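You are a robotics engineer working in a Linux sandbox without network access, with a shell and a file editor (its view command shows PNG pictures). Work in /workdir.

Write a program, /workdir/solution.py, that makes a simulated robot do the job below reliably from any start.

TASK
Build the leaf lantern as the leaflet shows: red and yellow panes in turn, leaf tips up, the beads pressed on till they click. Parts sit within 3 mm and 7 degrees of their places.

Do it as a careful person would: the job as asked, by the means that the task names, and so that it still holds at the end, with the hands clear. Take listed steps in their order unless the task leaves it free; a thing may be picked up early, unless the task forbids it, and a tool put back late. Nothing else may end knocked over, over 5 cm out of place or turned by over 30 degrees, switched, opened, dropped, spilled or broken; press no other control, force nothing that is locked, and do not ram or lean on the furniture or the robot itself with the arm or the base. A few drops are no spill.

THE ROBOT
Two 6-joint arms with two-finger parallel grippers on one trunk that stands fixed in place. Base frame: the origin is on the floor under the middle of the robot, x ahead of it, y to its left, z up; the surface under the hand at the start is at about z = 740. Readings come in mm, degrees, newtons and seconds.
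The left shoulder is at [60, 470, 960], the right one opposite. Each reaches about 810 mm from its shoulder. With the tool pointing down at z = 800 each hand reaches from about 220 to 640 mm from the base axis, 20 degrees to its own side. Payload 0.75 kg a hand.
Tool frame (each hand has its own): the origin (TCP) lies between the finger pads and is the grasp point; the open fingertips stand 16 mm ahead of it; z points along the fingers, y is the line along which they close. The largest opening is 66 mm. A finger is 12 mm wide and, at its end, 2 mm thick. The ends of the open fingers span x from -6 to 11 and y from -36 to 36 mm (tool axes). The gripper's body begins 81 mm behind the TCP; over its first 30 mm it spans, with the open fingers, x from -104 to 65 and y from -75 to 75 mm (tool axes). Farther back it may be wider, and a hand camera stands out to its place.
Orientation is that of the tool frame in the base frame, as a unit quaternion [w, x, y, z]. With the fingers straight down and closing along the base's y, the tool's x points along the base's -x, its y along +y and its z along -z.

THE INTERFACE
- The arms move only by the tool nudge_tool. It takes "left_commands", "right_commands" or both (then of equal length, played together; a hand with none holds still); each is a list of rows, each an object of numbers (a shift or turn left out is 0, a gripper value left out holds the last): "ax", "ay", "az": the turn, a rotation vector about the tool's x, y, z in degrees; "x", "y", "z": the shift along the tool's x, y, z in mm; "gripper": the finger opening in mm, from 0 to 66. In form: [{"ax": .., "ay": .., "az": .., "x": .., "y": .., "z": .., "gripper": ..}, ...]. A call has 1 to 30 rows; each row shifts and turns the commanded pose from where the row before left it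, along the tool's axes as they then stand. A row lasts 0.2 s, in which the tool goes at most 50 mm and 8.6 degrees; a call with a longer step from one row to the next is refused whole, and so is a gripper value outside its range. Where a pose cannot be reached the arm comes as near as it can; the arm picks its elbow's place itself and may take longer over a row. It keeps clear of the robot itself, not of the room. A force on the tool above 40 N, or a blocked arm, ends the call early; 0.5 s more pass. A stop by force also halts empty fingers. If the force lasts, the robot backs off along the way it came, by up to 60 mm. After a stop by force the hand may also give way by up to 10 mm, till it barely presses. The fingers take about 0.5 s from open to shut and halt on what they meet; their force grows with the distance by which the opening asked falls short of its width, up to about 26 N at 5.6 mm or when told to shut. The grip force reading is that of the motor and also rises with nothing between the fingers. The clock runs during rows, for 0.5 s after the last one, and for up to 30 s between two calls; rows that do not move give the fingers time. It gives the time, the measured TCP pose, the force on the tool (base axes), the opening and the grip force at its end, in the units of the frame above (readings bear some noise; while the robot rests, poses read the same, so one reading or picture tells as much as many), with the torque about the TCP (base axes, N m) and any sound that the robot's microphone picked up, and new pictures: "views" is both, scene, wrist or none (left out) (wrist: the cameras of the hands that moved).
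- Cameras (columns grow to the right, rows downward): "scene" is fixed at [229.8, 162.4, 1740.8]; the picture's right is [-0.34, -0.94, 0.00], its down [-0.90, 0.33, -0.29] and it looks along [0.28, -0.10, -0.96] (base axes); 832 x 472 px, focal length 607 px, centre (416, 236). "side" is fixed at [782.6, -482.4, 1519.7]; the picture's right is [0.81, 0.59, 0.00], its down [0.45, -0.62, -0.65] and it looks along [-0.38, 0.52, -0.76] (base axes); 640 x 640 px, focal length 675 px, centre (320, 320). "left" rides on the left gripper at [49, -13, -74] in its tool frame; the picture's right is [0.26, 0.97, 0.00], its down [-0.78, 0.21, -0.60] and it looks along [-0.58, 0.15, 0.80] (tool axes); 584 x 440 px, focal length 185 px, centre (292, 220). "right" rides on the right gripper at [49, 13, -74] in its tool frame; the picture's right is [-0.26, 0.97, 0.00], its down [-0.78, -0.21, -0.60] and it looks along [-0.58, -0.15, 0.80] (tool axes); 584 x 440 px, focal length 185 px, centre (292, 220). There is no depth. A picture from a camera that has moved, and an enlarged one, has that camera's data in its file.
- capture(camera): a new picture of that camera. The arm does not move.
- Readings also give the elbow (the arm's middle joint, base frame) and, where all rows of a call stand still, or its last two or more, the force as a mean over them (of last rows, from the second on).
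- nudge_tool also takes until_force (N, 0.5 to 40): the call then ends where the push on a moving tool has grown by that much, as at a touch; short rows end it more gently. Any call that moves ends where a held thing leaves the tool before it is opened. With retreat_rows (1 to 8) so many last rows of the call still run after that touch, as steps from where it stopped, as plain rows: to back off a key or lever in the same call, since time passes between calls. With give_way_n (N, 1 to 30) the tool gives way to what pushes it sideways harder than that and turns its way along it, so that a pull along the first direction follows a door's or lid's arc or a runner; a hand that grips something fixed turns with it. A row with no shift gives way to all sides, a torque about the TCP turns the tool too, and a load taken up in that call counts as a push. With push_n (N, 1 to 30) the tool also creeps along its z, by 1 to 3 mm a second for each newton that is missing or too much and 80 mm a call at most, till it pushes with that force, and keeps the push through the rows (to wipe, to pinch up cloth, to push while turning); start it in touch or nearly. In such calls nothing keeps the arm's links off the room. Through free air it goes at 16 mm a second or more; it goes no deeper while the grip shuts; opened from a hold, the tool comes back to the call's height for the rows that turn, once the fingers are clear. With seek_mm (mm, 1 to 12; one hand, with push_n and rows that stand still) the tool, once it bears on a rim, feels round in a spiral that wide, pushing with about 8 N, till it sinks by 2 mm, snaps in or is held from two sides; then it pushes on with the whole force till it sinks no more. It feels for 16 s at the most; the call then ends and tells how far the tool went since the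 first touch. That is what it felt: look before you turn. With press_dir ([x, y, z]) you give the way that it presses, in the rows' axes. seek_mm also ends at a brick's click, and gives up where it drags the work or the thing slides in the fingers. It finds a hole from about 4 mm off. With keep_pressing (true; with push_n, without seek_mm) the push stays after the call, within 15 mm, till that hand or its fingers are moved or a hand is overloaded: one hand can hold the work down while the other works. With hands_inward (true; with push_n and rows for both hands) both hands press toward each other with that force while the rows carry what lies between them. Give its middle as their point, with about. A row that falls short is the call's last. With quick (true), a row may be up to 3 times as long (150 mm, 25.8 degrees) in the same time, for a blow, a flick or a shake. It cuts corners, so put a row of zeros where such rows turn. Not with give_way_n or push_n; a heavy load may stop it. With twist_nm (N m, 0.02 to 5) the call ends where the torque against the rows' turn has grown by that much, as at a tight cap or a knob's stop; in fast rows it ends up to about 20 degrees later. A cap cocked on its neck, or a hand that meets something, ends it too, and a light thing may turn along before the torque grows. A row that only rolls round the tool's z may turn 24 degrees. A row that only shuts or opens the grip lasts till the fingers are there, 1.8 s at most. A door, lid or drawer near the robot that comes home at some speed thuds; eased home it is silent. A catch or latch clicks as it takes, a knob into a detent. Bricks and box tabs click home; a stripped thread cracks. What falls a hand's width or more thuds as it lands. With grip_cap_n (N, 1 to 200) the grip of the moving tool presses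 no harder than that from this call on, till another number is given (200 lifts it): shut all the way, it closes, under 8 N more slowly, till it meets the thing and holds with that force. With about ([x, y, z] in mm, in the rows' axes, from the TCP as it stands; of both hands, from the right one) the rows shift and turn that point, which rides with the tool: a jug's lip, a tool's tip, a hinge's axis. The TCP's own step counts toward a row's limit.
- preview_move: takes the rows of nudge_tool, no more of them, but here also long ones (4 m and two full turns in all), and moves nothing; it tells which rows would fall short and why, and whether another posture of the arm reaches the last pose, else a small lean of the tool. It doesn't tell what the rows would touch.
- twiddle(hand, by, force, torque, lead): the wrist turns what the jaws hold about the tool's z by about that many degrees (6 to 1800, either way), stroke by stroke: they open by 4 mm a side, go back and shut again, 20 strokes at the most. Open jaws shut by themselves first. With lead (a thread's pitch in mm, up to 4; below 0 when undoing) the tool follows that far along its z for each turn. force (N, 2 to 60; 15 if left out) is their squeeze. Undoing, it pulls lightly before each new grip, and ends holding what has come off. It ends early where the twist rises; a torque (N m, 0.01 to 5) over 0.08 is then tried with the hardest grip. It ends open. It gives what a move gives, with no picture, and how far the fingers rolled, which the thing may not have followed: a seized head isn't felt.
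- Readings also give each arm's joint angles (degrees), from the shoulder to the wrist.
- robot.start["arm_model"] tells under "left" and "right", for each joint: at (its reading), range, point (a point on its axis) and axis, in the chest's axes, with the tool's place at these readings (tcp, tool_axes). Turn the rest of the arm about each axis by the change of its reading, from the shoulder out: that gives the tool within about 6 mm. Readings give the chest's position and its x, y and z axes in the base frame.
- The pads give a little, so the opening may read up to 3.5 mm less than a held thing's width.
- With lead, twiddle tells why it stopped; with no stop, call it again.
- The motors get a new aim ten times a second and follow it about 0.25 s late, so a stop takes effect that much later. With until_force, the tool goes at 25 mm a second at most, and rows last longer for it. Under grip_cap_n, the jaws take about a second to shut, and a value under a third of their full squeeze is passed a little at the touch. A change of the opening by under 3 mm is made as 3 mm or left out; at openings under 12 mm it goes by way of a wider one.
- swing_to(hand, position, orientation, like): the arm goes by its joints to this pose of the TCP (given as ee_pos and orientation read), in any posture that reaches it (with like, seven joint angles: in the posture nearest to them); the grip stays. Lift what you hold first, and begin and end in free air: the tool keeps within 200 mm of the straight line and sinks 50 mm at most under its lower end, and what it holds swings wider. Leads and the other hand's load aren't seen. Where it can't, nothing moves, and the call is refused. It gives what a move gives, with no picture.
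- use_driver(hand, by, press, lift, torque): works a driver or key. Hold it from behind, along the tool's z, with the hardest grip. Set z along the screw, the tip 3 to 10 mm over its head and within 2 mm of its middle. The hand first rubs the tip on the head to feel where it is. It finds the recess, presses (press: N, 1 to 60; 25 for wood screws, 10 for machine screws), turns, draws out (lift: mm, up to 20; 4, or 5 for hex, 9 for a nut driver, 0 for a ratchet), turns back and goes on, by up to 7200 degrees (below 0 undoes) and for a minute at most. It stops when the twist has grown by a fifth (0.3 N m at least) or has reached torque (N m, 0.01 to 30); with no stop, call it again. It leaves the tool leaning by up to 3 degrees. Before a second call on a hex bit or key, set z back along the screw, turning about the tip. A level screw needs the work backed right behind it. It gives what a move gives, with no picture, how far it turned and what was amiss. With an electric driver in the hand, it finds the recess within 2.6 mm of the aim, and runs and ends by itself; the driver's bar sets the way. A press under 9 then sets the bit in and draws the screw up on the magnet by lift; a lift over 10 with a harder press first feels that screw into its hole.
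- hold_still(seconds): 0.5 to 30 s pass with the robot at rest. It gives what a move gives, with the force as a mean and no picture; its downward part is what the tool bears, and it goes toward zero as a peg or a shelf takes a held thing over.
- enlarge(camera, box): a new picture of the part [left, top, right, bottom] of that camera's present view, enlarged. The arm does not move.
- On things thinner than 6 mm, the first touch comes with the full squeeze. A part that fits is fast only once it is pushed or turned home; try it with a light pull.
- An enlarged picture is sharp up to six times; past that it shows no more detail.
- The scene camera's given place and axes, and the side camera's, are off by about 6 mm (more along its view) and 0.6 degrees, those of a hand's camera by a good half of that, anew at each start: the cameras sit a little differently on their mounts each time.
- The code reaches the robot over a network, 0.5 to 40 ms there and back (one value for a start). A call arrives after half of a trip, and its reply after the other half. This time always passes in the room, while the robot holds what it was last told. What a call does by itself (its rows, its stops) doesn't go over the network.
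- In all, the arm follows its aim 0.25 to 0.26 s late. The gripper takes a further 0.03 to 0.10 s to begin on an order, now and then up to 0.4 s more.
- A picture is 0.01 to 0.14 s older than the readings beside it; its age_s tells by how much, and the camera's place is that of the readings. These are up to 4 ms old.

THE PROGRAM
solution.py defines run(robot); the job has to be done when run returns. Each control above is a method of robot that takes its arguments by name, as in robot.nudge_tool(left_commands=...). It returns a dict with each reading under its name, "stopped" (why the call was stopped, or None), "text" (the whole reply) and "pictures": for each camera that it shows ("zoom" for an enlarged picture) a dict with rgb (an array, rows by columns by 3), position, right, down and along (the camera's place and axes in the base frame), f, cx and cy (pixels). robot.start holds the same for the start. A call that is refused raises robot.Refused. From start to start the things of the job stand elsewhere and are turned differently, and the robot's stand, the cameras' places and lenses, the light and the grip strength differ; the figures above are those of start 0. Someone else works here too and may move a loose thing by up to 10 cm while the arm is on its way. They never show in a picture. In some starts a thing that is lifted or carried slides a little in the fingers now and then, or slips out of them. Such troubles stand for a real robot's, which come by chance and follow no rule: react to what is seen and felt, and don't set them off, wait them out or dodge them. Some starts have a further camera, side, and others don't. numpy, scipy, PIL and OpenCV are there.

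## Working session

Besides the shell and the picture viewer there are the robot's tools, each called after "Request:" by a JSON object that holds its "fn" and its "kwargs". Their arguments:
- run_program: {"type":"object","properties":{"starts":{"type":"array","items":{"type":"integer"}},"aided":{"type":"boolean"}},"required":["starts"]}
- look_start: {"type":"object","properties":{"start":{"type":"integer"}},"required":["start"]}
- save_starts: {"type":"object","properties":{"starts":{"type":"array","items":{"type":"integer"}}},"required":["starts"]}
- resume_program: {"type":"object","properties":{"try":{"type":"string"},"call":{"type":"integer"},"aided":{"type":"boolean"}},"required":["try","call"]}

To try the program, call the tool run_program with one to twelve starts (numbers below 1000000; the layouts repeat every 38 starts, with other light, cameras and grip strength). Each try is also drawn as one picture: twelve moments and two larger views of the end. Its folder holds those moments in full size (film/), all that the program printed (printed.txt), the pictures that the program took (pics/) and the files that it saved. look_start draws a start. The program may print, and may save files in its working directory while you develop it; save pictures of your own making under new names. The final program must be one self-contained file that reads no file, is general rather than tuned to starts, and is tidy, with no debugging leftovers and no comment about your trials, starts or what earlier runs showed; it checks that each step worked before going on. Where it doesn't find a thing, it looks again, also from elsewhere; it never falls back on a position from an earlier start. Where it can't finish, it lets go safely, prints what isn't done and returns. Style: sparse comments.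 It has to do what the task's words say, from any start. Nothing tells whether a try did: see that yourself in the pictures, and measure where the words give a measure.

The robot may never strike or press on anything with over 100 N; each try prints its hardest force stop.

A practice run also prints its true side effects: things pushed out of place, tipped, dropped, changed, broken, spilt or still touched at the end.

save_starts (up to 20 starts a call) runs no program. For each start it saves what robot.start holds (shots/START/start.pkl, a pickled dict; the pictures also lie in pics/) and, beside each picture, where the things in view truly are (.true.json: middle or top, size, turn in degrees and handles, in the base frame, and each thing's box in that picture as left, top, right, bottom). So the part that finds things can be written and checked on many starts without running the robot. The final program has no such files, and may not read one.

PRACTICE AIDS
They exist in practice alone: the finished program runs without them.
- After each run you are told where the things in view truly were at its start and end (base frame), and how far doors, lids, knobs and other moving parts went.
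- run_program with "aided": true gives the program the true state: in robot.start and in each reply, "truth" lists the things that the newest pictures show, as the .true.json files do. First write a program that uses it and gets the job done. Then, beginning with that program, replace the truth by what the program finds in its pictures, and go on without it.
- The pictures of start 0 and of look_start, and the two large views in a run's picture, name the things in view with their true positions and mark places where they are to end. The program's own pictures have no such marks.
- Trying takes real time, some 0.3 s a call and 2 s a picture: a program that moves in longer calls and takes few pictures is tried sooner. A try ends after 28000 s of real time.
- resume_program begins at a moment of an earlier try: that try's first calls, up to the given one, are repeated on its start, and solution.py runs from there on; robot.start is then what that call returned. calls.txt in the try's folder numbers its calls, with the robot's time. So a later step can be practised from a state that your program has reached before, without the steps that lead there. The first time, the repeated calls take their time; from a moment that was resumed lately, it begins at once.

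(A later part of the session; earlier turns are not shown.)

```bash
cd /workdir; cat src/g_plan.py; cat src/h_moves.py
```

```text
# ---------------------------------------------------------------- planning

# A grasp's pose is the tool's in the thing's frame; slant is how far from level the fingers may close, as a sine;
# slack is how much less room than usual will do for it.
Grasp = collections.namedtuple("Grasp", "name pose width opening cost slant slack", defaults=[0])
# The fitting: how high over its place the part meets its seat and is clear of it; the cost of letting it slide home so far.
Handling = collections.namedtuple("Handling", "grasps turns entry clear drops lift hands")
Step = collections.namedtuple("Step", "verb arm grasp T")
STAND_OFF, ROOMY, TRANSFER = 45.0, 16.0, 5.0


def grasps(points, yaws, tilts, width, opening, pad, cost=0.0, slant=0.2):
    return [Grasp((p, yaw, tilt, pad), pointing(p, yaw, tilt) @ shift(-pad[0], 0, -pad[1]), width, opening,
                  cost + 0.2 * i + abs(tilt) / 90, slant) for i, p in enumerate(points) for yaw in yaws for tilt in tilts]


def pinches(levels, yaws, tilts, width, opening, depth, cost):
    """Grasps on a lying thing in which the lowest corner of the fingertips goes just so far past its middle."""
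    return [grasp for tilt in tilts for side in (1, -1) for grasp in grasps(
        [(0, 0, z) for z in levels], yaws, [side * tilt], width, opening,
        (2, 16 - (depth - 5 * abs(math.cos(tilt * RAD))) / math.sin(tilt * RAD)), cost, 0.8)]


def turns(count):
    return np.array([turn(EZ, 360 * k / count) for k in range(count)])


PIN_FREE = PIN_TOP - POST_TOP - ROOF_THICK
TILTS = (0, 15, 30, 42, 52, 62)
HANDLING = {
    LIGHT: Handling(grasps([(0, 0, 13)], [0], TILTS[:5], 38, 54, (3, 12)), turns(24), RECESS, RECESS + 5, {0: 0}, 15, False),
    POST: Handling(grasps([(0, 0, 85), (0, 0, 60), (0, 0, 32)], [30, 90], TILTS + (-25, 90, -90), 16, 32, (1.5, 5)),
                   turns(3), TENON, TENON + 5, {0: 0}, 20, True),
    PANE: Handling(grasps([(0, 0, 76), (0, 13, 78), (0, -14, 74), (0, -16, 40), (0, -16, 20)], [90], TILTS + (-25, 72, 90), 3, 18, (2, 8))
                   + grasps([(0, 0, 77), (0, 0, 45), (0, 0, 22)], [0], TILTS + (90, -90), PANE_WIDE, 66, (2, 10), 1.0),
                   turns(2), POST_TOP - TENON, PIN_TOP - TENON + 5, {d: d / 20 for d in range(0, 49, 8)}, 20, True),
    ROOF: Handling(grasps([(0, 0, 26.5)], [0, 15, 30, 45], TILTS[:5], 26, 46, (2, 7)),
                   turns(6), PIN_TOP - POST_TOP, PIN_TOP - POST_TOP + 6, {0: 0}, 15, False),
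    BEAD: Handling(grasps([(0, 0, BEAD_HIGH / 2)], [0], range(-165, 181, 15), 15.6, 29, (2.5, 12.5)),
                   turns(24), PIN_FREE, PIN_FREE + 5, {0: 0, 2: 2, 4: 2.2}, 15, False),
}
# More grasps for things that have fallen over: with the very tips, and on posts also across their corners.
GLEANING = {
    POST: pinches((57, 85, 30), [0, 60], (45, 60, 90, 115, 135), 18.4, 27, 5.5, 0.5)
    + pinches((57, 85, 30), [30, 90], (45, 60, 90, 115, 135), 16, 22, 2.5, 2),
    PANE: pinches((36, 52, 20, 68, 8, 80), [0], (50, 70, 90, 110, 130), PANE_WIDE, 62, 0.4, 8)
    + grasps([(0, -19, z) for z in (20, 44, 68)], [90], (30, 60, 90, 120, 150), 3, 12, (2, 11), 1, 0.9),
}
# A bead is pressed with the tips of the shut fingers, or else gripped.
PRESSING = [poke for tilt in TILTS[:4] for poke in grasps([(0, 0, BEAD_HIGH)], [0], [tilt], 0, 0, (6 if tilt else 2, 16))]
PRESSING += grasps([(0, 0, BEAD_HIGH / 2 + 1.5)], [0], TILTS[:5], 15.6, 29, (2.5, 12.5), 1.0)


def strain(q):
    """How ill a posture suits fine work."""
    q = np.degrees(q)
    return 2.5 * soft(q[2], 55, 15) ** 2 + 1.5 * soft(q[4], 45, 12) ** 2 + abs(q[3]) / 150 + abs(q[5]) / 300


def awkward(tool):
    """A cost for slanted fingers, more so with the camera on their upper side."""
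    return 1.2 * abs(tool[2, 0]) ** 2 + 2.5 * max(tool[2, 0], 0) + 8 * abs(tool[2, 1])


def wrist_within(arm, tools, reach=597):
    wrists = tools[..., :3, :3] @ arm.chain.wrist_in_tool + tools[..., :3, 3]
    return np.linalg.norm(wrists - apply(arm.cal.stand(), arm.chain.shoulder), axis=-1) < reach


def postures(arm, grasp, kind, T, rise):
    """The thing's like-looking poses at T that the arm reaches with this grasp, also that much higher; best first."""
    poses, found, margins = T @ HANDLING[kind].turns, [], (17 - 3 * grasp.slack, 13 - 2 * grasp.slack)
    tools = poses @ grasp.pose
    fine = (tools[:, 2, 2] < -0.4 + grasp.slack / 10) & (np.abs(tools[:, 2, 1]) < grasp.slant)
    fine &= wrist_within(arm, raised(tools, rise), 602 + 2 * grasp.slack)
    for pose, tool in zip(poses[fine], tools[fine]):
        low, high = arm.reachable(tool, *margins), arm.reachable(raised(tool, rise), *margins)
        if low is not None and high is not None and arm.reachable(tool @ shift(z=-STAND_OFF), 8, 6) is not None:
            found.append((max(strain(low), strain(high)) + awkward(tool), pose))
    return sorted(found, key=lambda f: f[0])


def tightness(arm, grasp, tool, rise, obstacles):
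    """A cost for little room round the hand as it opens, backs off or rises; None if there is none."""
    least = 6.0
    for opening, T in ([(grasp.opening, tool @ shift(z=-d)) for d in (0, 15, 30, STAND_OFF)]
                       + [(grasp.width, raised(tool, z)) for z in (0, 12, rise)]):
        least = obstacles.room(arm.hand.cloud(opening), T, least)
        if least < 1 - 0.7 * grasp.slack:
            return None
    return (6 - least) / 4


def taking(arm, grasp, kind, T, obstacles, lift):
    """The best way to take up or set down a thing at T with this grasp: its cost and the thing's pose."""
    best = None
    for cost, pose in postures(arm, grasp, kind, T, lift):
        if best is None or cost + 0.4 < best[0]:
            tight = tightness(arm, grasp, pose @ grasp.pose, lift, obstacles)
            if tight is not None and (best is None or cost + tight < best[0]):
                best = cost + tight, pose
    return best


def seating(arm, grasp, kind, pose, obstacles, limit=99.0):
    """The cost, if under the limit, of fitting a part in this very pose, and how far it is to slide home."""
    best, handling = None, HANDLING[kind]
    for drop, cost in handling.drops.items():
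        if cost + 0.4 < limit:
            tight = tightness(arm, grasp, raised(pose @ grasp.pose, drop), handling.clear - drop, obstacles)
            if tight is not None and cost + tight < limit:
                limit = cost + tight
                best = limit, drop
    return best


def fitting(arm, grasp, kind, T, obstacles):
    """The best way to fit a part at T with this grasp: its cost and the part's pose."""
    best = None
    for cost, pose in postures(arm, grasp, kind, T, HANDLING[kind].clear):
        if kind is BEAD and (best is None or cost < best[0]):
            cost += 3 * hidden((pose @ grasp.pose @ arm.cal.lens())[:3, 3], apply(pose, ring(12, 6)), obstacles.placed, 2).mean()
        seat = seating(arm, grasp, kind, pose, obstacles, (best[0] if best else 99) - cost)
        if seat:
            best = cost + seat[0], pose
    return best and (best[0] + grasp.cost, best[1])


def handing(giver, held, taker, grasp, kind):
    """The best meeting of two hands on a thing: its cost, the giver's pose, and the thing's as the taker sees it."""
    best, sign = None, 1 if giver.side == "left" else -1
    hand = Obstacles(giver.hand.solids(np.eye(4), held.opening))
    for twist in HANDLING[kind].turns:
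        across = inv(held.pose) @ twist @ grasp.pose
        room = hand.room(taker.hand.cloud(grasp.opening), across, 24)
        if room < 12 or hand.room(taker.hand.cloud(grasp.opening), across @ shift(z=-25), 24) < 12:
            continue
        tools = np.array([pointing((x, sign * 10, 250), -sign * yaw, tilt)
                          for x in (330, 400) for yaw in (20, 50, 80) for tilt in (0, 25, 50)])
        for tool in tools[wrist_within(giver, tools, 585) & wrist_within(taker, tools @ across, 585)]:
            qs = giver.reachable(tool), taker.reachable(tool @ across), taker.reachable(tool @ across @ shift(z=-STAND_OFF))
            if all(q is not None for q in qs) and (tool @ across)[2, 2] < -0.2:
                cost = (strain(qs[0]) + strain(qs[1])) / 2 + (24 - room) / 6
                if best is None or cost < best[0]:
                    best = cost, tool, tool @ inv(held.pose) @ twist
    return best


def rests(bench, arms, thing):
    """Poses in which a thing can be set down on a free part of the mat, to be taken anew."""
    size, rim = thing.kind.radius, 30 + thing.kind.radius
    xs, ys = (np.arange(a + rim, b - rim, 10.0) for a, b in zip(bench.low, bench.high))
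    spots = np.array([(x, y, 6) for x in xs for y in ys])
    free = np.min([solid.distance(apply(inv(T), spots)) for solid, T in bench.solids(thing)], 0) - size
    far = [np.linalg.norm(spots - apply(arm.cal.stand(), arm.chain.shoulder), axis=1) for arm in arms]
    for distance in (np.maximum(*far), *far):
        for spot in spots[free > 15][np.argsort((np.maximum(distance, 430) - 2 * np.minimum(free, 65))[free > 15])[:1]]:
            yield shift(*spot[:2])
            if thing.kind is BEAD:
                yield from (upright((*spot[:2], 7.8), yaw) @ ON_SIDE @ shift(z=-BEAD_HIGH / 2) for yaw in ALL_ROUND)


def route(bench, arms, things, goal, failures, slack):
    """The cheapest steps that bring one of the things to the goal, by way of the other hand or the mat if need be.

    things gives for each the cost of choosing it; steps that have failed cost more.
    """
    kind = next(iter(things)).kind
    handling = HANDLING[kind]
    holder = next((arm for arm in arms if arm.thing in things), None)
    options = handling.grasps + GLEANING.get(kind, []) * (not holder and any(lean(t.T) > 20 for t in things))
    holds = [(arm, i) for arm in arms for i in range(len(options))]
    options = [grasp._replace(slack=slack) for grasp in options] + ([holder.held(slack + 1)] if holder else [])
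    around = functools.cache(lambda thing: Obstacles(bench.fixed + bench.solids(thing)))
    seated = Obstacles(bench.fixed + bench.solids(*[t for t in things if t.sunk or holder]))
    spots = functools.cache(lambda thing: list(rests(bench, arms, thing)))
    fits = functools.cache(lambda arm, i: fitting(arm, options[i], kind, goal, seated))
    least = min([fits(arm, i)[0] for arm, i in holds if i < len(handling.grasps) and fits(arm, i)], default=None)
    if least is None:
        return None
    queue, count, done = [], itertools.count(), set()

    def rest_of(state):
        hold = state[1:] if isinstance(state[1], Arm) else None
        return 0 if state[1] == "goal" else least if not hold else min((fits(*hold) or [99])[0], least + TRANSFER)

    def push(cost, state, steps, work=None):
        if state not in done:
            heapq.heappush(queue, (cost + rest_of(state), next(count), cost, state, steps, work))

    @functools.cache
    def on_bench(verb, thing, spot, arm, i):
        T, sunk = (thing.T, thing.sunk) if spot is None else (spots(thing)[spot], 0)
        found = taking(arm, options[i], kind, T, around(thing), handling.lift + sunk)
        return found and (found[0], [Step(verb, arm, options[i], found[1])])

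    def hand_over(arm, i, j):
        found = handing(arm, options[i], arm.other, options[j], kind)
        return found and (found[0], [Step("offer", arm, options[i], found[1]), Step("take", arm.other, options[j], found[2])])

    def fit_in(arm, i):
        return fits(arm, i) and (fits(arm, i)[0], [Step("fit", arm, options[i], fits(arm, i)[1])])

    for thing in [holder.thing] if holder else things:
        push(0 if holder else things[thing], (thing, holder, len(options) - 1) if holder else (thing, None), [])
    while queue:
        _, _, cost, state, steps, work = heapq.heappop(queue)
        if state in done or cost > 4 * TRANSFER + 20 + things[state[0]]:
            continue
        if work:
            found = work()
            if found:
                shunned = sum(2 * failures[step.verb, step.arm, step.grasp.name] ** 2 for step in found[1])
                push(cost + found[0] + shunned, state, steps + found[1])
            continue
        done.add(state)
        thing, where = state[:2]
        if where == "goal":
            return thing, steps, cost
        if not isinstance(where, Arm):
            for arm, i in holds:
                push(cost, (thing, arm, i), steps, functools.partial(on_bench, "take", thing, where, arm, i))
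            continue
        arm, i = state[1:]
        push(cost, (thing, "goal"), steps, functools.partial(fit_in, arm, i))
        if handling.hands:
            for j in range(len(handling.grasps)):
                push(cost + TRANSFER, (thing, arm.other, j), steps, functools.partial(hand_over, arm, i, j))
        else:
            for spot in range(len(spots(thing))):
                push(cost + TRANSFER, (thing, spot), steps, functools.partial(on_bench, "rest", thing, spot, arm, i))


def best_route(*problem):
    """A route with the usual room, or with less where that saves much."""
    best = None
    for slack in (0, 1, 2):
        if best is None or len(best[1]) > 4:
            found = route(*problem, slack)
            if found and (best is None or found[2] + 4 * slack < best[2]):
                best = found[0], found[1], found[2] + 4 * slack
    return best


# ---------------------------------------------------------------- moving about

SIGHTS = [(0, 0), (0, 30), (0, 55), (25, 0), (20, 40), (35, 35)]
# So far up, back along the tool, and toward the shoulder.
DETOURS = [(0, 0, 0), (35, 0, 0), (70, 0, 0), (0, 70, 0), (110, 0, 0), (60, 90, 0), (170, 0, 0), (0, 150, 0),
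           (110, 0, 60), (170, 0, 60), (240, 0, 0), (170, 0, 120), (240, 0, 120)]


def room(arm, T, obstacles, opening, enough=ROOMY + 1):
    least = obstacles.room(arm.hand.cloud(opening), T, enough)
    return obstacles.room(arm.thing.kind.cloud, T @ arm.hold, least) if arm.thing else least


def inward(arm, T):
    return unit((apply(arm.cal.stand(), arm.chain.shoulder) - T[:3, 3]) * (1, 1, 0))


def way_out(arm, T, obstacles, opening, later):
    """A pose that a straight line from T reaches, with room all round for the fingers to go to the later opening."""
    def roomy(pose):
        return room(arm, pose, obstacles, (opening, later)) >= ROOMY

    if roomy(T):
        return T
    start = room(arm, T, obstacles, opening)
    ways = [EZ, -T[:3, 2]] + [unit(EZ + k * inward(arm, T)) for k in (0.4, 1, 2.5)]
    for slack in (0, 3):
        for way in ways:
            for far in range(6, 220, 6):
                end = shift(*way * far) @ T
                if room(arm, end, obstacles, opening) < min(start, 4) - 0.5 - slack or arm.reachable(end, 9, 7) is None:
                    break
                if roomy(end):
                    return end
    raise Trouble("the %s hand has no free way" % arm.side)


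def way_between(arm, A, B, obstacles, openings):
    """Joint angles from one roomy pose to another, over or round what lies between."""
    def aside(T, up, back, least):
        for pull in range(least, 240, 30):
            q = arm.reachable(shift(*up * EZ + pull * inward(arm, T)) @ T @ shift(z=-back))
            if q is not None:
                return [q]
        return []

    a, b = arm.reachable(A, 3, 2), arm.reachable(B, 3, 2)
    if a is not None and b is not None:
        for margin, detour in itertools.product((ROOMY - 3, ROOMY / 2), DETOURS):
            for first, last in ((0, 1), (1, 0), (1, 1)) if any(detour) else ((0, 0),):
                stations = [a] + aside(A, *detour) * first + aside(B, *detour) * last + [b]
                checks = (q for p, r in zip(stations, stations[1:])
                          for q in np.linspace(p, r, 2 + int(np.abs(r - p) @ (40, 40, 25, 15, 18, 8))))
                if all(room(arm, arm.cal.tool(q), obstacles, openings) > margin for q in checks):
                    return [q for p, r in zip(stations, stations[1:]) for q in arm.curved(p, r)]
    raise Trouble("the %s hand finds no way there" % arm.side)


def vantage(arms, obstacles, pts, distances, dislike):
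    """An arm and a pose that show these points; dislike gives a cost for each direction from them to the eye."""
    found, point = [], pts.mean(0)
    for arm, yaw, (tilt, ahead), far in itertools.product(arms, range(0, 360, 20), SIGHTS, distances):
        T = pointing(point, yaw, tilt) @ shift(far * math.sin(ahead * RAD), 0, -far * math.cos(ahead * RAD))
        q = arm.reachable(T, 25, 20) if wrist_within(arm, T) else None
        if q is not None:
            eye = (T @ arm.cal.lens())[:3, 3]
            found.append((strain(q) + tilt / 60 + far / 80 + 0.5 * arm.parked + dislike(unit(eye - point)), arm, T, q, eye))
    solids = [(solid, T) for solid, T in obstacles.placed if solid.distance(apply(inv(T), [point]))[0] > 0]
    best = None
    for cost, arm, T, q, eye in sorted(found, key=lambda f: f[0]):
        if best is not None and cost > best[0]:
            break
        cost += 6 * hidden(eye, pts, solids, 0).mean()
        if best is None or cost < best[0]:
            if room(arm, T, obstacles, 66) >= ROOMY and obstacles.room(FOREARM.cloud, arm.forearm(q), 11) > 10:
                best = cost, arm, T
    return best and best[1:]


def unlike(sights, elevation=55):
    """A dislike of views like earlier ones, and of those much steeper or flatter than this."""
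    def cost(sight):
        alike = max([soft(sight @ other, 0.4, 1) for other in sights], default=0)
        return 4 * alike + abs(math.degrees(math.asin(sight[2])) - elevation) / 25
    return cost
```

```bash
cd /workdir; cat src/d_shapes.py; cat src/a_geom.py
```

```text
# ---------------------------------------------------------------- shapes

def block(xs, ys, zs):
    return np.array(list(itertools.product(xs, ys, zs)), float)


def lathe(profile, n=20, phase=0.0):
    return np.concatenate([ring(r, z, n, phase) for r, z in profile])


def stack(outline, *levels):
    return np.concatenate([np.c_[outline[:, :2], np.full(len(outline), z)] for z in levels])


def triangle(side, corner, z=0.0):
    """A triangle with cut corners, one of them toward +x; the arguments are distances from its middle."""
    half = (2 * side - corner) / math.sqrt(3)
    return np.concatenate([apply(turn(EZ, a), [[corner, -half, z], [corner, half, z]]) for a in (0, 120, 240)])


def hexagon(flat, corner, z=0.0):
    """A hexagon with blunt corners toward multiples of 60 degrees."""
    half = 2 * flat - math.sqrt(3) * corner
    return np.concatenate([apply(turn(EZ, a), [[corner, -half, z], [corner, half, z]]) for a in range(0, 360, 60)])


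class Solid:
    """A convex body. Its colour is one name, or a pair for its level faces and its sides."""

    def __init__(self, pts, colour=None):
        hull = ConvexHull(pts)
        first, face = np.unique(np.round(hull.equations, 3) + 0.0, axis=0, return_index=True, return_inverse=True)[1:]
        self.planes, self.points, face = hull.equations[first], pts[hull.vertices], face.ravel()
        self.middle = (self.points.min(0) + self.points.max(0)) / 2
        self.radius = np.linalg.norm(self.points - self.middle, axis=1).max()
        level, side = colour if isinstance(colour, tuple) else (colour, colour)
        self.colours = [level if abs(n) > 0.99 else side for n in self.planes[:, 2]]
        self.edges = [(*pts[np.delete(hull.simplices[i], k)], face[i], face[j])
                      for i, around in enumerate(hull.neighbors) for k, j in enumerate(around) if face[i] != face[j]]
        self.facets = pts[hull.simplices]

    def distance(self, pts):
        return (self.planes[:, :3] @ pts.T + self.planes[:, 3:]).max(0)

    def blocks(self, eye, pts, grow):
        """At what share of the way from eye to each point the body, grown by so much, is met; 1 if it isn't."""
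        rate = (pts - eye) @ self.planes[:, :3].T
        at = (grow - self.planes[:, :3] @ eye - self.planes[:, 3]) / np.where(np.abs(rate) < 1e-9, 1e-9, rate)
        entry = np.maximum(np.where(rate < 0, at, 0).max(1), 0)
        return np.where(entry < np.minimum(np.where(rate < 0, 1, at).min(1), 1), entry, 1)

    def skin(self, pitch):
        """Points all over its surface."""
        pts = [self.points]
        for a, b, c in self.facets:
            n = int(max(np.linalg.norm(d) for d in (a - b, b - c, c - a)) / pitch * 1.5) + 1
            i, j = np.nonzero(np.add.outer(np.arange(n + 1), np.arange(n + 1)) <= n)
            pts.append(a + np.outer(i / n, b - a) + np.outer(j / n, c - a))
        pts = np.concatenate(pts)
        free, tree, kept = np.ones(len(pts), bool), cKDTree(pts), []
        for i in np.argsort(-(np.abs(pts @ self.planes[:, :3].T + self.planes[:, 3]) < 0.01).sum(1), kind="stable"):
            if free[i]:
                kept.append(i)
                free[tree.query_ball_point(pts[i], pitch * 0.8)] = False
        return pts[kept]


class Cloud:
    """Surface points, each with the clearance that it needs beyond the margin asked for."""

    def __init__(self, pts, need=0.0):
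        self.pts, self.need, self.tree = pts, need, cKDTree(pts)


class Obstacles:
    def __init__(self, solids):
        self.placed, self.solids = solids, [(solid, inv(T)) for solid, T in solids]
        self.centres = np.array([apply(T, solid.middle) for solid, T in solids])
        self.radii = np.array([solid.radius for solid, _ in solids])

    def room(self, cloud, T, enough=30.0):
        least, gaps = enough, cloud.tree.query(apply(inv(T), self.centres))[0] - self.radii
        for i in np.argsort(gaps):
            if gaps[i] - 4 > least or least < -3:
                break
            solid, back = self.solids[i]
            least = min(least, (solid.distance(apply(back @ T, cloud.pts)) - cloud.need).min())
        return least


class Kind:
    """A kind of thing: convex bodies, and samples along the outlines of its patches of colour.

    Faces that are seen at a slant whose sine is under gloss mirror their surroundings; turned up, they look grey.
    """

    def __init__(self, name, solids, marks=(), pitch=3.0, skip=None, gloss=0.0, least=1):
        self.name, self.solids, self.gloss = name, solids, gloss
        self.points = np.concatenate([s.points for s in solids])
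        self.middle = (self.points.min(0) + self.points.max(0)) / 2
        self.radius = np.linalg.norm(self.points - self.middle, axis=1).max()
        self.cloud = Cloud(np.concatenate([s.skin(8) for s in solids]))
        rows = []

        def add(a, b, inward, face, beyond, colour, pitch):
            n = max(int(np.linalg.norm(b - a) / pitch) + 1, least)
            for at in a + np.outer((np.arange(n) + 0.5) / n, b - a):
                if not (skip and skip(at)):
                    rows.append((at, unit(b - a), inward, face, beyond, colour))

        for s in solids:
            for a, b, f, g in s.edges:
                face, other = s.planes[f, :3], s.planes[g, :3]
                if s.colours[f]:
                    inward = unit(face * (face @ other) - other)
                    add(a, b, inward, face, other * (s.colours[f] == s.colours[g]), s.colours[f], pitch)
        for loop, face, colour in marks:
            for a, b in zip(loop, np.roll(loop, 1, 0)):
                out = unit(np.cross(b - a, face))
                add(a, b, out * np.sign(out @ (a - loop.mean(0))), face, np.zeros(3), colour, pitch * 0.7)
        if rows:
            self.at, self.along, self.inward, self.face, self.beyond, self.colour = map(np.array, zip(*rows))


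PIN_RING, BASE_TOP, RECESS = 62.0, 29.0, 4.0
TENON, POST_TOP, PIN_TOP, ROOF_THICK = 12.0, 102.0, 117.0, 6.0
PANE_WIDE, PANE_HIGH, BEAD_HIGH, TABLE = 54.0, 88.0, 15.8, -9.0
SPOKES = [turn(EZ, 60 * k) @ shift(PIN_RING) for k in range(6)]


def in_groove(p):
    radius, off = np.hypot(p[0], p[1]), wrap(math.degrees(math.atan2(p[1], p[0])) - 60, 120)
    return radius > 7 and abs(off) < 22 or radius < 7 and abs(p[2] - TENON) < 0.1


BASE = Kind("base", [Solid(stack(hexagon(71.0, 80.6), 0, BASE_TOP), ("wood", None))],
            [(apply(S @ turn(EZ, 180), triangle(4.15, 6.7, BASE_TOP)), EZ, "wood") for S in SPOKES], 6,
            skip=lambda p: p[2] < 1 or np.hypot(p[0], p[1]) > 79.5)
ROOF = Kind("roof", [Solid(stack(hexagon(67.4, 76.8), 0, ROOF_THICK), ("wood", None)),
                     Solid(lathe([(11, 6), (11, 21)]), "brown"),
                     Solid(lathe([(11, 21), (13, 24), (13, 29), (11, 31)]), "brown")],
            [(apply(S, ring(2.9, z, 8)), n, "wood") for S in SPOKES for z, n in ((0, -EZ), (ROOF_THICK, EZ))], 6,
            skip=lambda p: np.hypot(p[0], p[1]) > 75.5 or abs(p[2] - 21) < 0.1)
LIGHT = Kind("tea light", [Solid(lathe([(19, 0), (19, 17)], 24), ("white", None)),
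                           Solid(lathe([(3, 17), (5, 25), (0.8, 38)], 8))])
POST = Kind("post", [Solid(lathe([(9.24, TENON), (9.24, POST_TOP)], 6, 30), "brown"),
                     Solid(np.r_[triangle(2.8, 4.55), stack(triangle(4.0, 6.5), 2.5, TENON)], "brown"),
                     Solid(lathe([(2.5, POST_TOP), (2.5, PIN_TOP - 4), (0.8, PIN_TOP)], 12), "wood")],
            [(apply(turn(EZ, a), [(3.6, -1.85, POST_TOP), (9, -1.85, POST_TOP), (9, 1.85, POST_TOP), (3.6, 1.85, POST_TOP)]),
              EZ, "brown") for a in (60, 180, 300)], skip=in_groove)
PANE = Kind("pane", [Solid(np.r_[block((-0.8, 0.8), (-25.5, 25.5), (0,)),
                                 block((-1.5, 1.5), (-27, 27), (2.5, PANE_HIGH))], "black")],
            [(np.array([[x, -20, 7], [x, 20, 7], [x, 20, 81], [x, -20, 81]]), EX * np.sign(x), "black") for x in (-1.5, 1.5)],
            4, gloss=0.35, least=5)
BEAD = Kind("bead", [Solid(lathe([(6, 0), (7.85, 3), (7.85, 12), (5.45, BEAD_HIGH)], 16), ("any", "rust"))], pitch=2.0)
RACK = Kind("rack", [Solid(block((-28, 28), (-17, 17), (0, 13)))])
STAND = Kind("stand", [Solid(block((-7, 7), (-21, 21), (0, 13)))])
FOREARM = Kind("forearm", [Solid(lathe([(50, -45), (50, 320)], 8))])
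TRUNK = [Solid(block((-200, x), (-650, 650), (600, z))) for x, z in ((185, 795), (140, 848))] + [
    Solid(lathe([(75, 800), (75, 1050)], 8) + (60, y, 0)) for y in (-470, 470)]


class Thing:
    """A thing in its pose T. Once fitted it has a slot, and it is fast unless it has yet to click.

    sunk is how deep it sticks in the lantern short of a slot; sure is whether it is known which way up it is.
    """

    def __init__(self, kind, T, colour=None):
        self.kind, self.T, self.origin, self.colour = kind, T, T, colour
        self.slot, self.fast, self.sunk, self.sure = None, True, 0.0, kind is not BEAD

    @property
    def middle(self):
        return apply(self.T, self.kind.middle)

    @property
    def solids(self):
        return [(solid, self.T) for solid in self.kind.solids]


def jaw(*sections):
    return np.concatenate([block((x0, x1), (y0, y1), (z,)) for x0, x1, y0, y1, z in sections])


class Hand:
    """The gripper's bodies in the tool's frame."""

    TIP, WAIST, HEEL = (-2.7, 7, 0, 2, 16), (-21, 18.5, 1, 21, -32), (-29, 29, 2, 27, -46)
    FINGER = Solid(jaw(TIP, HEEL, (-24, 24, 2, 27, -72)))
    FINGER_SEEN = [Solid(jaw(TIP, WAIST)), Solid(jaw(WAIST, HEEL, (-29, 29, 2, 27, -56), (-22, 22, 2, 27, -72)))]
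    FINGER_SKIN = FINGER.skin(5)

    def __init__(self, side):
        y = -14 if side == "left" else 14
        self.body = [Solid(b) for b in (
            block((-23, 23), (-76, 76), (-100, -72)), block((-38, 30), (-28, 28), (-135, -78)),
            np.array([(x, w, z) for w in (-24, 24) for x, z in ((-36, -112), (-62, -106), (-98, -90), (-108, -94),
                                                                (-119, -122), (-80, -141), (-36, -134))], float),
            lathe([(42, -135), (45, -225)], 8),
            np.r_[block((22,), (y - 4, y + 4), (-86, -78)), block((44, 64), (y - 12, y + 12), (-91, -72)), [[57, y, -68]]])]
        self.body_skin, self.clouds = np.concatenate([s.skin(11) for s in self.body]), {}

    @staticmethod
    def sides(opening):
        return [frame(np.diag([1.0, s, 1]), (0, s * opening / 2, 0)) for s in (-1, 1)]

    def cloud(self, openings):
        """The hand's skin at one opening, or at all between two."""
        least, most = key = round(np.min(openings)), round(np.max(openings))
        if key not in self.clouds:
            sides = [S for opening in np.linspace(least, most, math.ceil((most - least) / 25) + 1) for S in self.sides(opening)]
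            pts = np.concatenate([apply(S, self.FINGER_SKIN) for S in sides] + [self.body_skin])
            self.clouds[key] = Cloud(pts, np.clip(-pts[:, 2] / 20, 0, 4))
        return self.clouds[key]

    def solids(self, T, opening):
        return [(self.FINGER, T @ S) for S in self.sides(opening)] + [(s, T) for s in self.body]

    def seen_solids(self, T, opening):
        return [(s, T @ S) for S in self.sides(opening) for s in self.FINGER_SEEN] + [(self.body[0], T)]
import collections
import copy
import functools
import heapq
import itertools
import math

import cv2
import numpy as np
from scipy import ndimage
from scipy.linalg import block_diag
from scipy.spatial import ConvexHull, cKDTree
from scipy.spatial.transform import Rotation

cv2.setNumThreads(1)
RAD = math.pi / 180
EX, EY, EZ = np.eye(3)


# ---------------------------------------------------------------- geometry

def unit(v):
    v = np.asarray(v, float)
    return v / np.linalg.norm(v, axis=-1, keepdims=True)


def rot(vec):
    return cv2.Rodrigues(np.asarray(vec, float).reshape(3, 1))[0]


def rotvec(R):
    return Rotation.from_matrix(R[:3, :3]).as_rotvec()


def frame(R=None, p=(0, 0, 0)):
    T = np.eye(4)
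    if R is not None:
        T[:3, :3] = R
    T[:3, 3] = p
    return T


def shift(x=0.0, y=0.0, z=0.0):
    return frame(None, (x, y, z))


def turn(axis, degrees):
    return frame(rot(np.asarray(axis, float) * degrees * RAD))


def raised(T, dz):
    return shift(z=dz) @ T


def inv(T):
    R = T[:3, :3].T
    return frame(R, -R @ T[:3, 3])


def apply(T, pts):
    return np.asarray(pts, float) @ T[:3, :3].T + T[:3, 3]


def nudged(T, d):
    """T shifted by d[:3] and turned by d[3:] about its own origin, in outer axes."""
    return frame(rot(d[3:]) @ T[:3, :3], T[:3, 3] + d[:3])


def gap(A, B):
    """The d for which nudged(A, d) is B."""
    return np.r_[B[:3, 3] - A[:3, 3], rotvec(B[:3, :3] @ A[:3, :3].T)]


def heading(T):
    return math.degrees(math.atan2(T[1, 0], T[0, 0]))


def lean(T):
    return math.degrees(math.acos(min(1.0, max(-1.0, T[2, 2]))))


def wrap(a, period=360.0):
    return (a + period / 2) % period - period / 2


def upright(p, yaw=0.0):
    return shift(*p) @ turn(EZ, yaw)


def ring(radius, z=0.0, n=6, phase=0.0):
    a = (phase + np.arange(n) * 360.0 / n) * RAD
    return np.c_[radius * np.cos(a), radius * np.sin(a), np.full(n, float(z))]
```

```bash
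cd /workdir; cat src/c_arm.py
```

```text
# ---------------------------------------------------------------- arms

JOINTS = [0, 1, 3, 4, 5, 6]
SURFACE = 745.0


class Trouble(Exception):
    """A step that did not work as meant."""


class Defeat(Exception):
    """The job can't be finished."""


class Lost(Trouble):
    def __init__(self, thing, how):
        super().__init__("the %s %s" % (thing.kind.name, how))
        self.thing = thing


def angle_about(axis, a, b):
    return math.atan2(axis @ np.cross(a, b), a @ b - (a @ axis) * (b @ axis))


class Chain:
    """An arm's kinematics as its motors see it, in the base frame."""

    def __init__(self, model, chest):
        self.axes = unit(np.array(model["axis"])[JOINTS])
        self.points = np.array(model["point"])[JOINTS] + chest
        self.limits = np.array(model["range"])[JOINTS] * RAD
        u, _, vt = np.linalg.svd(np.array(model["tool_axes"]).T)
        self.home = frame(u @ vt, np.array(model["tcp"]) + chest)
        self.home, self.axes, self.points = self.links(-np.array(model["at"])[JOINTS] * RAD)
        self.shoulder, self.elbow, self.wrist = self.points[[1, 2, 4]]
        self.wrist_in_tool = apply(inv(self.home), self.wrist)

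    def links(self, q):
        """The tool's pose, and each joint's axis and point."""
        R, p = np.eye(3), np.zeros(3)
        axes, points = np.empty((6, 3)), np.empty((6, 3))
        for i in range(6):
            axes[i], points[i] = R @ self.axes[i], R @ self.points[i] + p
            R = R @ rot(self.axes[i] * q[i])
            p = points[i] - R @ self.points[i]
        return frame(R, p) @ self.home, axes, points

    def fk(self, q):
        return self.links(q)[0]

    def jacobian(self, q):
        T, axes, points = self.links(q)
        return T, np.r_[np.cross(axes, T[:3, 3] - points).T, axes.T]

    def load(self, q):
        """Roughly the torque of gravity on each joint."""
        T, axes, points = self.links(q)
        centres = [(points[1] + points[2]) / 2, (points[2] + points[4]) / 2, points[4], apply(T, (-10, 0, -110))]
        carried = np.array([[0, 0, 0, 0], [1.5, 1, .5, 1], [0, 1, .5, 1], [0, 0, 0, 1], [0, 0, 0, 1], [0, 0, 0, 0]])
        lever = carried @ np.array(centres) - carried.sum(1)[:, None] * points
        return 0.00981 * (axes[:, 1] * lever[:, 0] - axes[:, 0] * lever[:, 1])

    def ik(self, T):
        """Joint angles with the elbow up and the wrist bent down; None out of reach."""
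        a = self.axes
        goal = apply(T, self.wrist_in_tool) - self.shoulder
        upper, fore = self.elbow - self.shoulder, self.wrist - self.elbow
        cos = (goal @ goal - upper @ upper - fore @ fore) / (2 * math.sqrt((upper @ upper) * (fore @ fore)))
        if abs(cos) > 1:
            return None
        q = np.zeros(6)
        q[0] = angle_about(a[0], np.cross(a[1], EZ), goal)
        q[2] = math.acos(cos) - angle_about(a[2], upper, fore)
        q[1] = angle_about(a[1], upper + rot(a[2] * q[2]) @ fore, rot(-a[0] * q[0]) @ goal)
        rest = (rot(a[0] * q[0]) @ rot(a[1] * (q[1] + q[2]))).T @ T[:3, :3] @ self.home[:3, :3].T
        aim = rest @ a[5]
        q[4] = math.acos(np.clip(aim @ a[5], -1, 1))
        q[3] = angle_about(a[3], rot(a[4] * q[4]) @ a[5], aim)
        q[5] = angle_about(a[5], a[4], (rot(a[3] * q[3]) @ rot(a[4] * q[4])).T @ rest @ a[4])
        return q


class Calibration:
    """Kalman filter from motor angles to the true pose over the mat.

    State: joint offsets 0:6, sag 6:12, stand 12:18, camera mount 18:24, link lengths 24:26, and joint
    offsets that hold only near the last picture 26:32.
    """

    LOCAL = 0.09 * RAD

    def __init__(self, chain, mount):
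        self.chain, self.mount = chain, mount
        self.x = np.zeros(32)
        self.x[14] = -SURFACE
        spread = np.r_[np.array([1, 1, 1, 3, 3, 3]) * RAD, np.array([0, .1, .15, .5, .5, 0]) * RAD,
                       15, 15, 8, np.array([.1, .1, 1]) * RAD, 3, 3, 3, [.35 * RAD] * 3, 1, 1, [self.LOCAL] * 6]
        self.P = np.diag(spread ** 2)
        self.seen_at = np.zeros(6)

    def nearness(self, q):
        return math.exp(-np.linalg.norm(q - self.seen_at) / (25 * RAD))

    def offsets(self, q):
        return self.x[:6] + self.x[6:12] * self.chain.load(q) + self.x[26:] * self.nearness(q)

    def stand(self):
        return frame(rot(self.x[15:18]), self.x[12:15])

    def stretch(self, points):
        return unit(points[[2, 4]] - points[[1, 2]])

    def tool(self, q):
        T, _, points = self.chain.links(q + self.offsets(q))
        T[:3, 3] += self.x[24:26] @ self.stretch(points)
        return self.stand() @ T

    def lens(self):
        return nudged(self.mount, self.x[18:24])

    def joints(self, T):
        T = inv(self.stand()) @ T
        true = self.chain.ik(T)
        if true is None:
            return None
        true = self.chain.ik(shift(*-self.x[24:26] @ self.stretch(self.chain.links(true)[2])) @ T)
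        if true is None:
            return None
        return true - self.offsets(true - self.offsets(true - self.x[:6]))

    def expect(self, q):
        """The camera's pose at q, its derivative by the state, and its covariance."""
        fade = np.r_[np.ones(26), [self.nearness(q)] * 6]
        self.x *= fade
        self.P = self.P * np.outer(fade, fade) + np.diag((1 - fade ** 2) * self.LOCAL ** 2)
        self.seen_at = q.copy()
        tool, stand = self.tool(q), self.stand()
        T = tool @ self.lens()
        _, axes, points = self.chain.links(q + self.offsets(q))
        axes, points = axes @ stand[:3, :3].T, apply(stand, points)
        J = np.r_[np.cross(axes, T[:3, 3] - points).T, axes.T]
        H = np.zeros((6, 32))
        H[:, :6], H[:, 6:12], H[:, 26:] = J, J * self.chain.load(q), J
        H[:, 12:18] = np.eye(6)
        H[:3, 15:18] = np.cross(np.eye(3), T[:3, 3] - stand[:3, 3]).T
        H[:3, 18:21] = H[3:, 21:24] = tool[:3, :3]
        H[:3, 24:26] = self.stretch(points).T
        return T, H, H @ self.P @ H.T + np.diag([.15 ** 2] * 3 + [(.05 * RAD) ** 2] * 3)

    def loosen(self, at, shifts, degrees):
        """Allow for the mat having slid, and turned about a point."""
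        root = np.zeros((32, 3))
        root[12, 0] = root[13, 1] = shifts
        root[12:18, 2] = np.r_[np.cross(EZ, self.x[12:15] - at), EZ] * degrees * RAD
        self.P = self.P + root @ root.T

    def learn(self, q, seen, cov, gate=60):
        for _ in range(3):
            T, H, S = self.expect(q)
            e, S = gap(T, seen), S + cov
            if _ == 0:
                before, self.surprise = self.x.copy(), e @ np.linalg.solve(S, e)
                if self.surprise > gate:
                    return False
            K = np.linalg.solve(S, H @ self.P).T
            self.x = before + K @ (e + H @ (self.x - before))
        self.P = self.P - K @ H @ self.P
        self.P = (self.P + self.P.T) / 2
        return True


class Bands:
    """Kalman filter for how far a command has to lead each joint to move it one way.

    State: four terms a joint 0:24 (a constant, its load, and its friction without and with load), and a shift
    of the whole command 24:27.
    """

    LOADS = np.array([1, 13, 6, 1.5, 1.5, 1])
    SPREAD = np.outer([.08, .3, .15, .08, .12, .08], [1, 1, .7, .7]).ravel() * RAD
    NOISE = np.array([.12, .15, .14, .3, .2, .3]) * RAD

    def __init__(self, chain):
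        self.chain = chain
        self.x = np.r_[0, 0, .14, 0, -.15, -.45, .6, .5, .1, 0, .3, 0, 0, 0, .12, 0, -.05, 0, .24, 0, 0, 0, .14, 0, 0, 0, 0] * RAD
        self.P = np.diag(np.r_[self.SPREAD, 1, 1, 1] ** 2)

    def restart(self):
        self.x[24:], self.P = 0, block_diag(self.P[:24, :24], np.eye(3))

    def terms(self, q, way):
        load, way = self.chain.load(q) / self.LOADS, way * np.ones(6)
        own = np.c_[np.ones(6), load, way, way * np.abs(load)]
        return np.c_[(np.eye(6)[:, :, None] * own).reshape(6, 24), np.linalg.pinv(self.chain.jacobian(q)[1])[:, :3]]

    def lead(self, q, way):
        return self.terms(q, way) @ self.x

    def learn(self, q, way, lead, moved):
        H = self.terms(q, way)[moved]
        self.P += np.diag(np.r_[self.SPREAD * 0.03, 0.1, 0.1, 0.1] ** 2)
        S = H @ self.P @ H.T + np.diag(self.NOISE[moved] ** 2) + H[:, 24:] @ H[:, 24:].T / 16
        gain, limit = np.linalg.solve(S, H @ self.P).T, 3 * np.sqrt(np.diag(S))
        self.x += gain @ np.clip(lead[moved] - H @ self.x, -limit, limit)
        self.P -= gain @ H @ self.P
        self.P = (self.P + self.P.T) / 2


class Ears:
    """Whether a click was heard lately, and how many beads are on, going by their clicks and pops."""

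    def __init__(self):
        self.clicked, self.beads_on = False, 0

    def listen(self, reply):
        heard = " ".join(line for line in reply["text"].splitlines() if line.startswith("heard"))
        clicks = heard.count("snap") + heard.count("click")
        self.clicked |= clicks > 0
        self.beads_on = max(0, self.beads_on + clicks - heard.count("pop"))
        return reply


class Arm:
    """One arm. Poses are true poses over the mat; commands allow for each joint's dead band."""

    STIFFNESS = np.array([43, 265, 227, 100, 100, 10]) * 1000

    def __init__(self, robot, side, ears):
        self.robot, self.side, self.ears, self.other = robot, side, ears, None
        self.chain = Chain(robot.start["arm_model"][side], np.array(robot.start["chest position"]))
        self.read(robot.start)
        self.cal = Calibration(self.chain, inv(self.chain.fk(self.q)) @ View(robot.start["pictures"][side]).told)
        self.command = self.q.copy()
        self.bands, self.hand = Bands(self.chain), Hand(side)
        self.opening = self.width
        self.locks, self.tone = 0, np.array([0, 0, 4.6])
        self.thing = self.hold = self.grasp = self.held_width = None
        self.parked = False

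    def read(self, reply):
        w, x, y, z = reply[self.side + "_orientation"]
        self.q = np.array(reply[self.side + "_joint angles"])[JOINTS] * RAD
        self.refine(frame(Rotation.from_quat([x, y, z, w]).as_matrix(), reply[self.side + "_ee_pos"]), 0.04, 0.04)
        self.width = reply[self.side + "_gripper_width"]
        self.force = np.array(reply.get(self.side + "_mean force", reply[self.side + "_contact_force"]))

    def refine(self, told, turn_noise, joint_noise):
        T, J = self.chain.jacobian(self.q)
        w = 1 / np.r_[[0.06] * 3, [turn_noise * RAD] * 3]
        A = np.r_[J * w[:, None], np.eye(6) / (joint_noise * RAD)]
        self.q = self.q + np.linalg.lstsq(A, np.r_[gap(T, told) * w, np.zeros(6)], rcond=None)[0]

    def take_in(self, reply):
        self.read(reply)
        self.other.read(reply)
        self.ears.listen(reply)
        ODD(reply)  # dev
        return not reply["stopped"] and "out of reach" not in reply["text"]

    @property
    def pose(self):
        return self.cal.tool(self.q)

    def held(self, slack):
        return self.grasp._replace(pose=inv(self.hold), slack=slack)

    def forearm(self, q):
        wrist, elbow = apply(self.cal.stand(), self.chain.links(q)[2][[4, 2]])
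        along = unit(elbow - wrist)
        across = unit(np.cross(along, EZ))
        return frame(np.c_[across, np.cross(along, across), along], wrist)

    def solids(self, q=None):
        q = self.q if q is None else q
        return self.hand.solids(self.cal.tool(q), self.width) + [(FOREARM.solids[0], self.forearm(q))]

    def trunk(self):
        return [(solid, self.cal.stand()) for solid in TRUNK]

    def rest(self):
        """Tell the motors to stay where they are, which also makes their command known."""
        self.bands.restart()
        self.command = self.q + self.bands.lead(self.q, 0)
        T = self.chain.fk(self.command)
        x, y, z, w = Rotation.from_matrix(T[:3, :3]).as_quat()
        try:
            self.take_in(self.robot.swing_to(hand=self.side, position=T[:3, 3].tolist(), orientation=[w, x, y, z]))
        except self.robot.Refused:
            self.command = self.q.copy()

    def send(self, commands, pause=0, grip=None, **options):
        """Play joint commands, one a row."""
        T, rows = self.chain.fk(self.command), []
        for self.command in commands:
            d = gap(T, self.chain.fk(self.command))
            n = int(max(np.linalg.norm(d[:3]) / 48, np.linalg.norm(d[3:]) / (8.3 * RAD))) + 1
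            for _ in range(n):
                step = np.r_[d[:3] @ T[:3, :3], d[3:] @ T[:3, :3] / RAD] / n
                rows.append(dict(zip(("x", "y", "z", "ax", "ay", "az"), map(float, step))))
                T = nudged(T, d / n)
        rows += [{} for _ in range(pause)]
        if grip is not None:
            rows[0]["gripper"] = self.opening = float(grip)
        for i in range(0, len(rows), 30):
            if not self.take_in(self.robot.nudge_tool(**{self.side + "_commands": rows[i:i + 30]}, **options)):
                self.rest()
                return False
        return True

    def follow(self, path, free=True, **options):
        """Go through joint angles, leading each joint by its dead band; in free air, learn those bands."""
        commands, anchor, way, run = [], self.q.copy(), np.zeros(6), np.zeros(6)
        for q in path:
            moves = np.abs(q - anchor) > 0.04 * RAD
            run = np.where(moves & (np.sign(q - anchor) != way), 0, run) + moves * np.abs(q - anchor)
            way, anchor = np.where(moves, np.sign(q - anchor), way), np.where(moves, q, anchor)
            commands.append(anchor + self.bands.lead(q, way))
        q0, c0 = self.q.copy(), self.command.copy()  # dev
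        done = self.send(commands, **options)
        MOVES.append((self.side, free, len(path), options.get('pause', 0), q0, c0, anchor, way, run, commands[-1], self.q.copy(), self.chain.load(anchor), self.jacobian(self.pose[:3, 3]), self.robot.n))  # dev
        if done and free and np.linalg.norm(gap(self.chain.fk(anchor), self.chain.fk(self.q))[:3]) > 18:
            P('  SHORT', gap(self.chain.fk(anchor), self.chain.fk(self.q)) / DEG)  # dev
            self.rest()
            return False
        if done and free:
            strayed = (way == 0) & (np.abs(self.q - anchor) > 0.4 * RAD)
            way = np.where(strayed, np.sign(self.q - anchor), way)
            self.bands.learn(anchor, way, self.command - self.q, strayed | (run > 0.15 * RAD))
        return done

    def reachable(self, T, bend=17, wrist=13):
        q = self.cal.joints(T)
        if q is None or q[2] < bend * RAD or q[4] < wrist * RAD:
            return None
        room = np.minimum(q - self.chain.limits[:, 0], self.chain.limits[:, 1] - q)
        return q if room.min() > (bend / 8) ** 2 * RAD else None

    @staticmethod
    def fractions(rows):
        n = int(rows * 1.25 + 1.5)
        speed = np.minimum(1, np.minimum(np.arange(n) + 1, n - np.arange(n) - 0.5) / max(1, min(3, n / 3)))
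        return np.cumsum(speed) / speed.sum()

    def straight(self, A, B, step=25):
        """Joint angles along a straight line; None if it leaves the arm's reach."""
        d = gap(A, B)
        rows = max(np.linalg.norm(d[:3]) / step, np.linalg.norm(d[3:]) / (5 * RAD))
        path = [self.reachable(nudged(A, d * s), 6, 4) for s in np.r_[0, self.fractions(rows)]]
        if all(q is not None for q in path) and np.abs(np.diff(path, axis=0)).max() < 40 * RAD:
            return path[1:]

    def curved(self, a, b):
        """Joint angles evenly from a to b."""
        along = [self.chain.fk(a + (b - a) * s) for s in np.linspace(0, 1, 6)]
        d = np.array([gap(A, B) for A, B in zip(along, along[1:])])
        rows = max(np.linalg.norm(d[:, :3], axis=1).sum() / 36, np.linalg.norm(d[:, 3:], axis=1).sum() / (7 * RAD),
                   np.abs(b - a).max() / (9 * RAD))
        return [a + (b - a) * s for s in self.fractions(rows)]

    def line(self, T, step=25, **options):
        path = self.straight(self.pose, T, step)
        if path is None:
            raise Trouble("no straight way for the %s arm" % self.side)
        return self.follow(path, **options)

    def jacobian(self, point):
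        _, axes, points = self.chain.links(self.q + self.cal.offsets(self.q))
        return np.r_[np.cross(axes, apply(inv(self.cal.stand()), point) - points).T, axes.T]

    def settle(self, T, tip=(0, 0, 0), tol=(0.6, 1.5, 0.8), tries=9):
        """Bring the tool's point tip to where pose T has it; tol is level and upright mm, and degrees."""
        weight = 1 / np.r_[tol[0], tol[0], tol[1], [tol[2] * RAD] * 3]
        at, boost = shift(*tip), 1
        for n in range(tries + 1):
            now = self.pose @ at
            e = gap(now, T @ at) * weight
            off = max(np.linalg.norm(e[:2]), abs(e[2]), np.linalg.norm(e[3:]))
            if off < 1 + 0.08 * n or n == tries:
                return off
            J = self.jacobian(now[:3, 3]) * weight[:, None]
            best = None
            for used in map(np.array, itertools.product((False, True), repeat=6)):
                dq, A = np.zeros(6), J[:, used]
                dq[used] = np.linalg.solve(A.T @ A + np.eye(used.sum()) / (3 * RAD) ** 2, A.T @ e)
                cost = np.sum((J @ dq - e) ** 2) + np.sum((A * 0.05 * RAD) ** 2) + 0.01 * used.sum()
                if best is None or cost < best[0]:
                    best = cost, dq
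            before = self.q
            self.follow([before + best[1] * boost], pause=1)
            boost = min(boost + 0.7, 3) if np.linalg.norm(J @ (self.q - before)) < 0.3 * off else 1

    def descend(self, T, tip):
        """A short way down to T in which the shoulder doesn't rise, as it would then give way at the least touch."""
        path = self.straight(self.pose, T, 4)
        if path is None:
            raise Trouble("no straight way for the %s arm" % self.side)
        J = self.jacobian(apply(self.pose, tip)) / np.r_[1, 1, 1, [5 * RAD] * 3][:, None]
        trade = np.insert(np.linalg.lstsq(np.delete(J, 1, 1), -J[:, 1], rcond=None)[0], 1, 1)
        return self.follow([q + trade * max(0, self.q[1] - q[1]) for q in path], free=False, pause=1)

    def press(self, q, point, force, aside):
        """From the joint angles q, bear down on a point with a force through their springs, aiming so far aside."""
        J = self.jacobian(point)[:3]
        give = J.T / self.STIFFNESS[:, None]
        goal = q + give @ (np.linalg.solve(J @ give, aside) - force * EZ) + self.bands.lead(q, np.r_[0, 0.6, 0, 0, 0, 0])
        return self.send([(self.command + goal) / 2, goal], pause=2)

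    def grip(self, opening, **options):
        self.send([], pause=2, grip=opening, **options)
        return self.width

    def picture(self, pic):
        view = View(pic)
        self.refine(view.told @ inv(self.cal.mount), 0.01, 0.5)
        view.q, view.T = self.q, self.pose @ self.cal.lens()
        view.mask(self.hand.seen_solids(self.pose, self.width + (1 if self.thing else 0)))
        return view

    def capture(self):
        """A picture; a second one after a pause if the first is at odds with the readings."""
        for first in (True, False):
            view = self.picture(self.ears.listen(self.robot.capture(camera=self.side))["pictures"][self.side])
            view.balance(self.tone)
            view.locked, self.tone = self.true_up(view), view.tone
            if not first or view.locked is not False:
                break
            self.send([], pause=2)
        view.T = self.pose @ self.cal.lens()
        return view

    def enlarge(self, view, pts, margin=8):
        """An enlarged picture of these points, or None if view doesn't hold them or that gains little."""
        px = view.project(pts[view.local(pts)[:, 2] > 5])
        if not len(px):
            return None
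        low = np.maximum(px.min(0) - margin, 0).astype(int)
        high = np.minimum(px.max(0) + margin, view.size - 1).astype(int) + 1
        if (high - low).min() < 12 or ((high - low) / view.size).max() > 0.7:
            return None
        reply = self.ears.listen(self.robot.enlarge(camera=self.side, box=np.r_[low, high].tolist()))
        zoom = self.picture(reply["pictures"]["zoom"])
        px = np.stack(np.meshgrid(*np.linspace(10, zoom.size - 10, 30).T), -1)
        same = view.colours(view.project(apply(view.T, zoom.rays(px))))
        zoom.tone = view.tone + np.median(tones(zoom.colours(px)) - tones(same), (0, 1))
        return zoom

    def true_up(self, view):
        """Learn from the mat's grid in a picture where the arm truly is. None if it isn't seen, False if it is at odds."""
        self.cal.loosen(self.pose[:3, 3], 0.03, 0.005)
        guess, _, S = self.cal.expect(view.q)
        spread = np.sqrt(np.diag(S))
        sure = spread[:3].max() < 1.5 and spread[3:].max() < 0.6 * RAD
        for lost in (False, True)[not sure:]:
            found = grid_pose(view, guess, lost)
            if found is not None and self.cal.learn(view.q, *found):
                self.locks += 1
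                return True
        if found is None or not sure:
            return None
        slid = copy.deepcopy(self.cal)
        slid.loosen(guess[:3, 3], 10, 1.5)
        P('  mat?', gap(guess, found[0]) / DEG, self.cal.surprise)  # dev
        if not slid.learn(view.q, *found, gate=25):
            return False
        self.other.cal.x[12:18] += slid.x[12:18] - self.cal.x[12:18]
        self.other.cal.loosen(guess[:3, 3], 0.5, 0.15)
        P('  MAT SLID', (slid.x[12:18] - self.cal.x[12:18]) / DEG)  # dev
        self.cal = slid
        return True


def pointing(p, yaw=0.0, tilt=0.0):
    """The tool at p, fingers down, then tilted so that they point toward the heading yaw."""
    return upright(p, yaw) @ frame(np.diag([-1.0, 1, -1])) @ turn(EY, -tilt)
```

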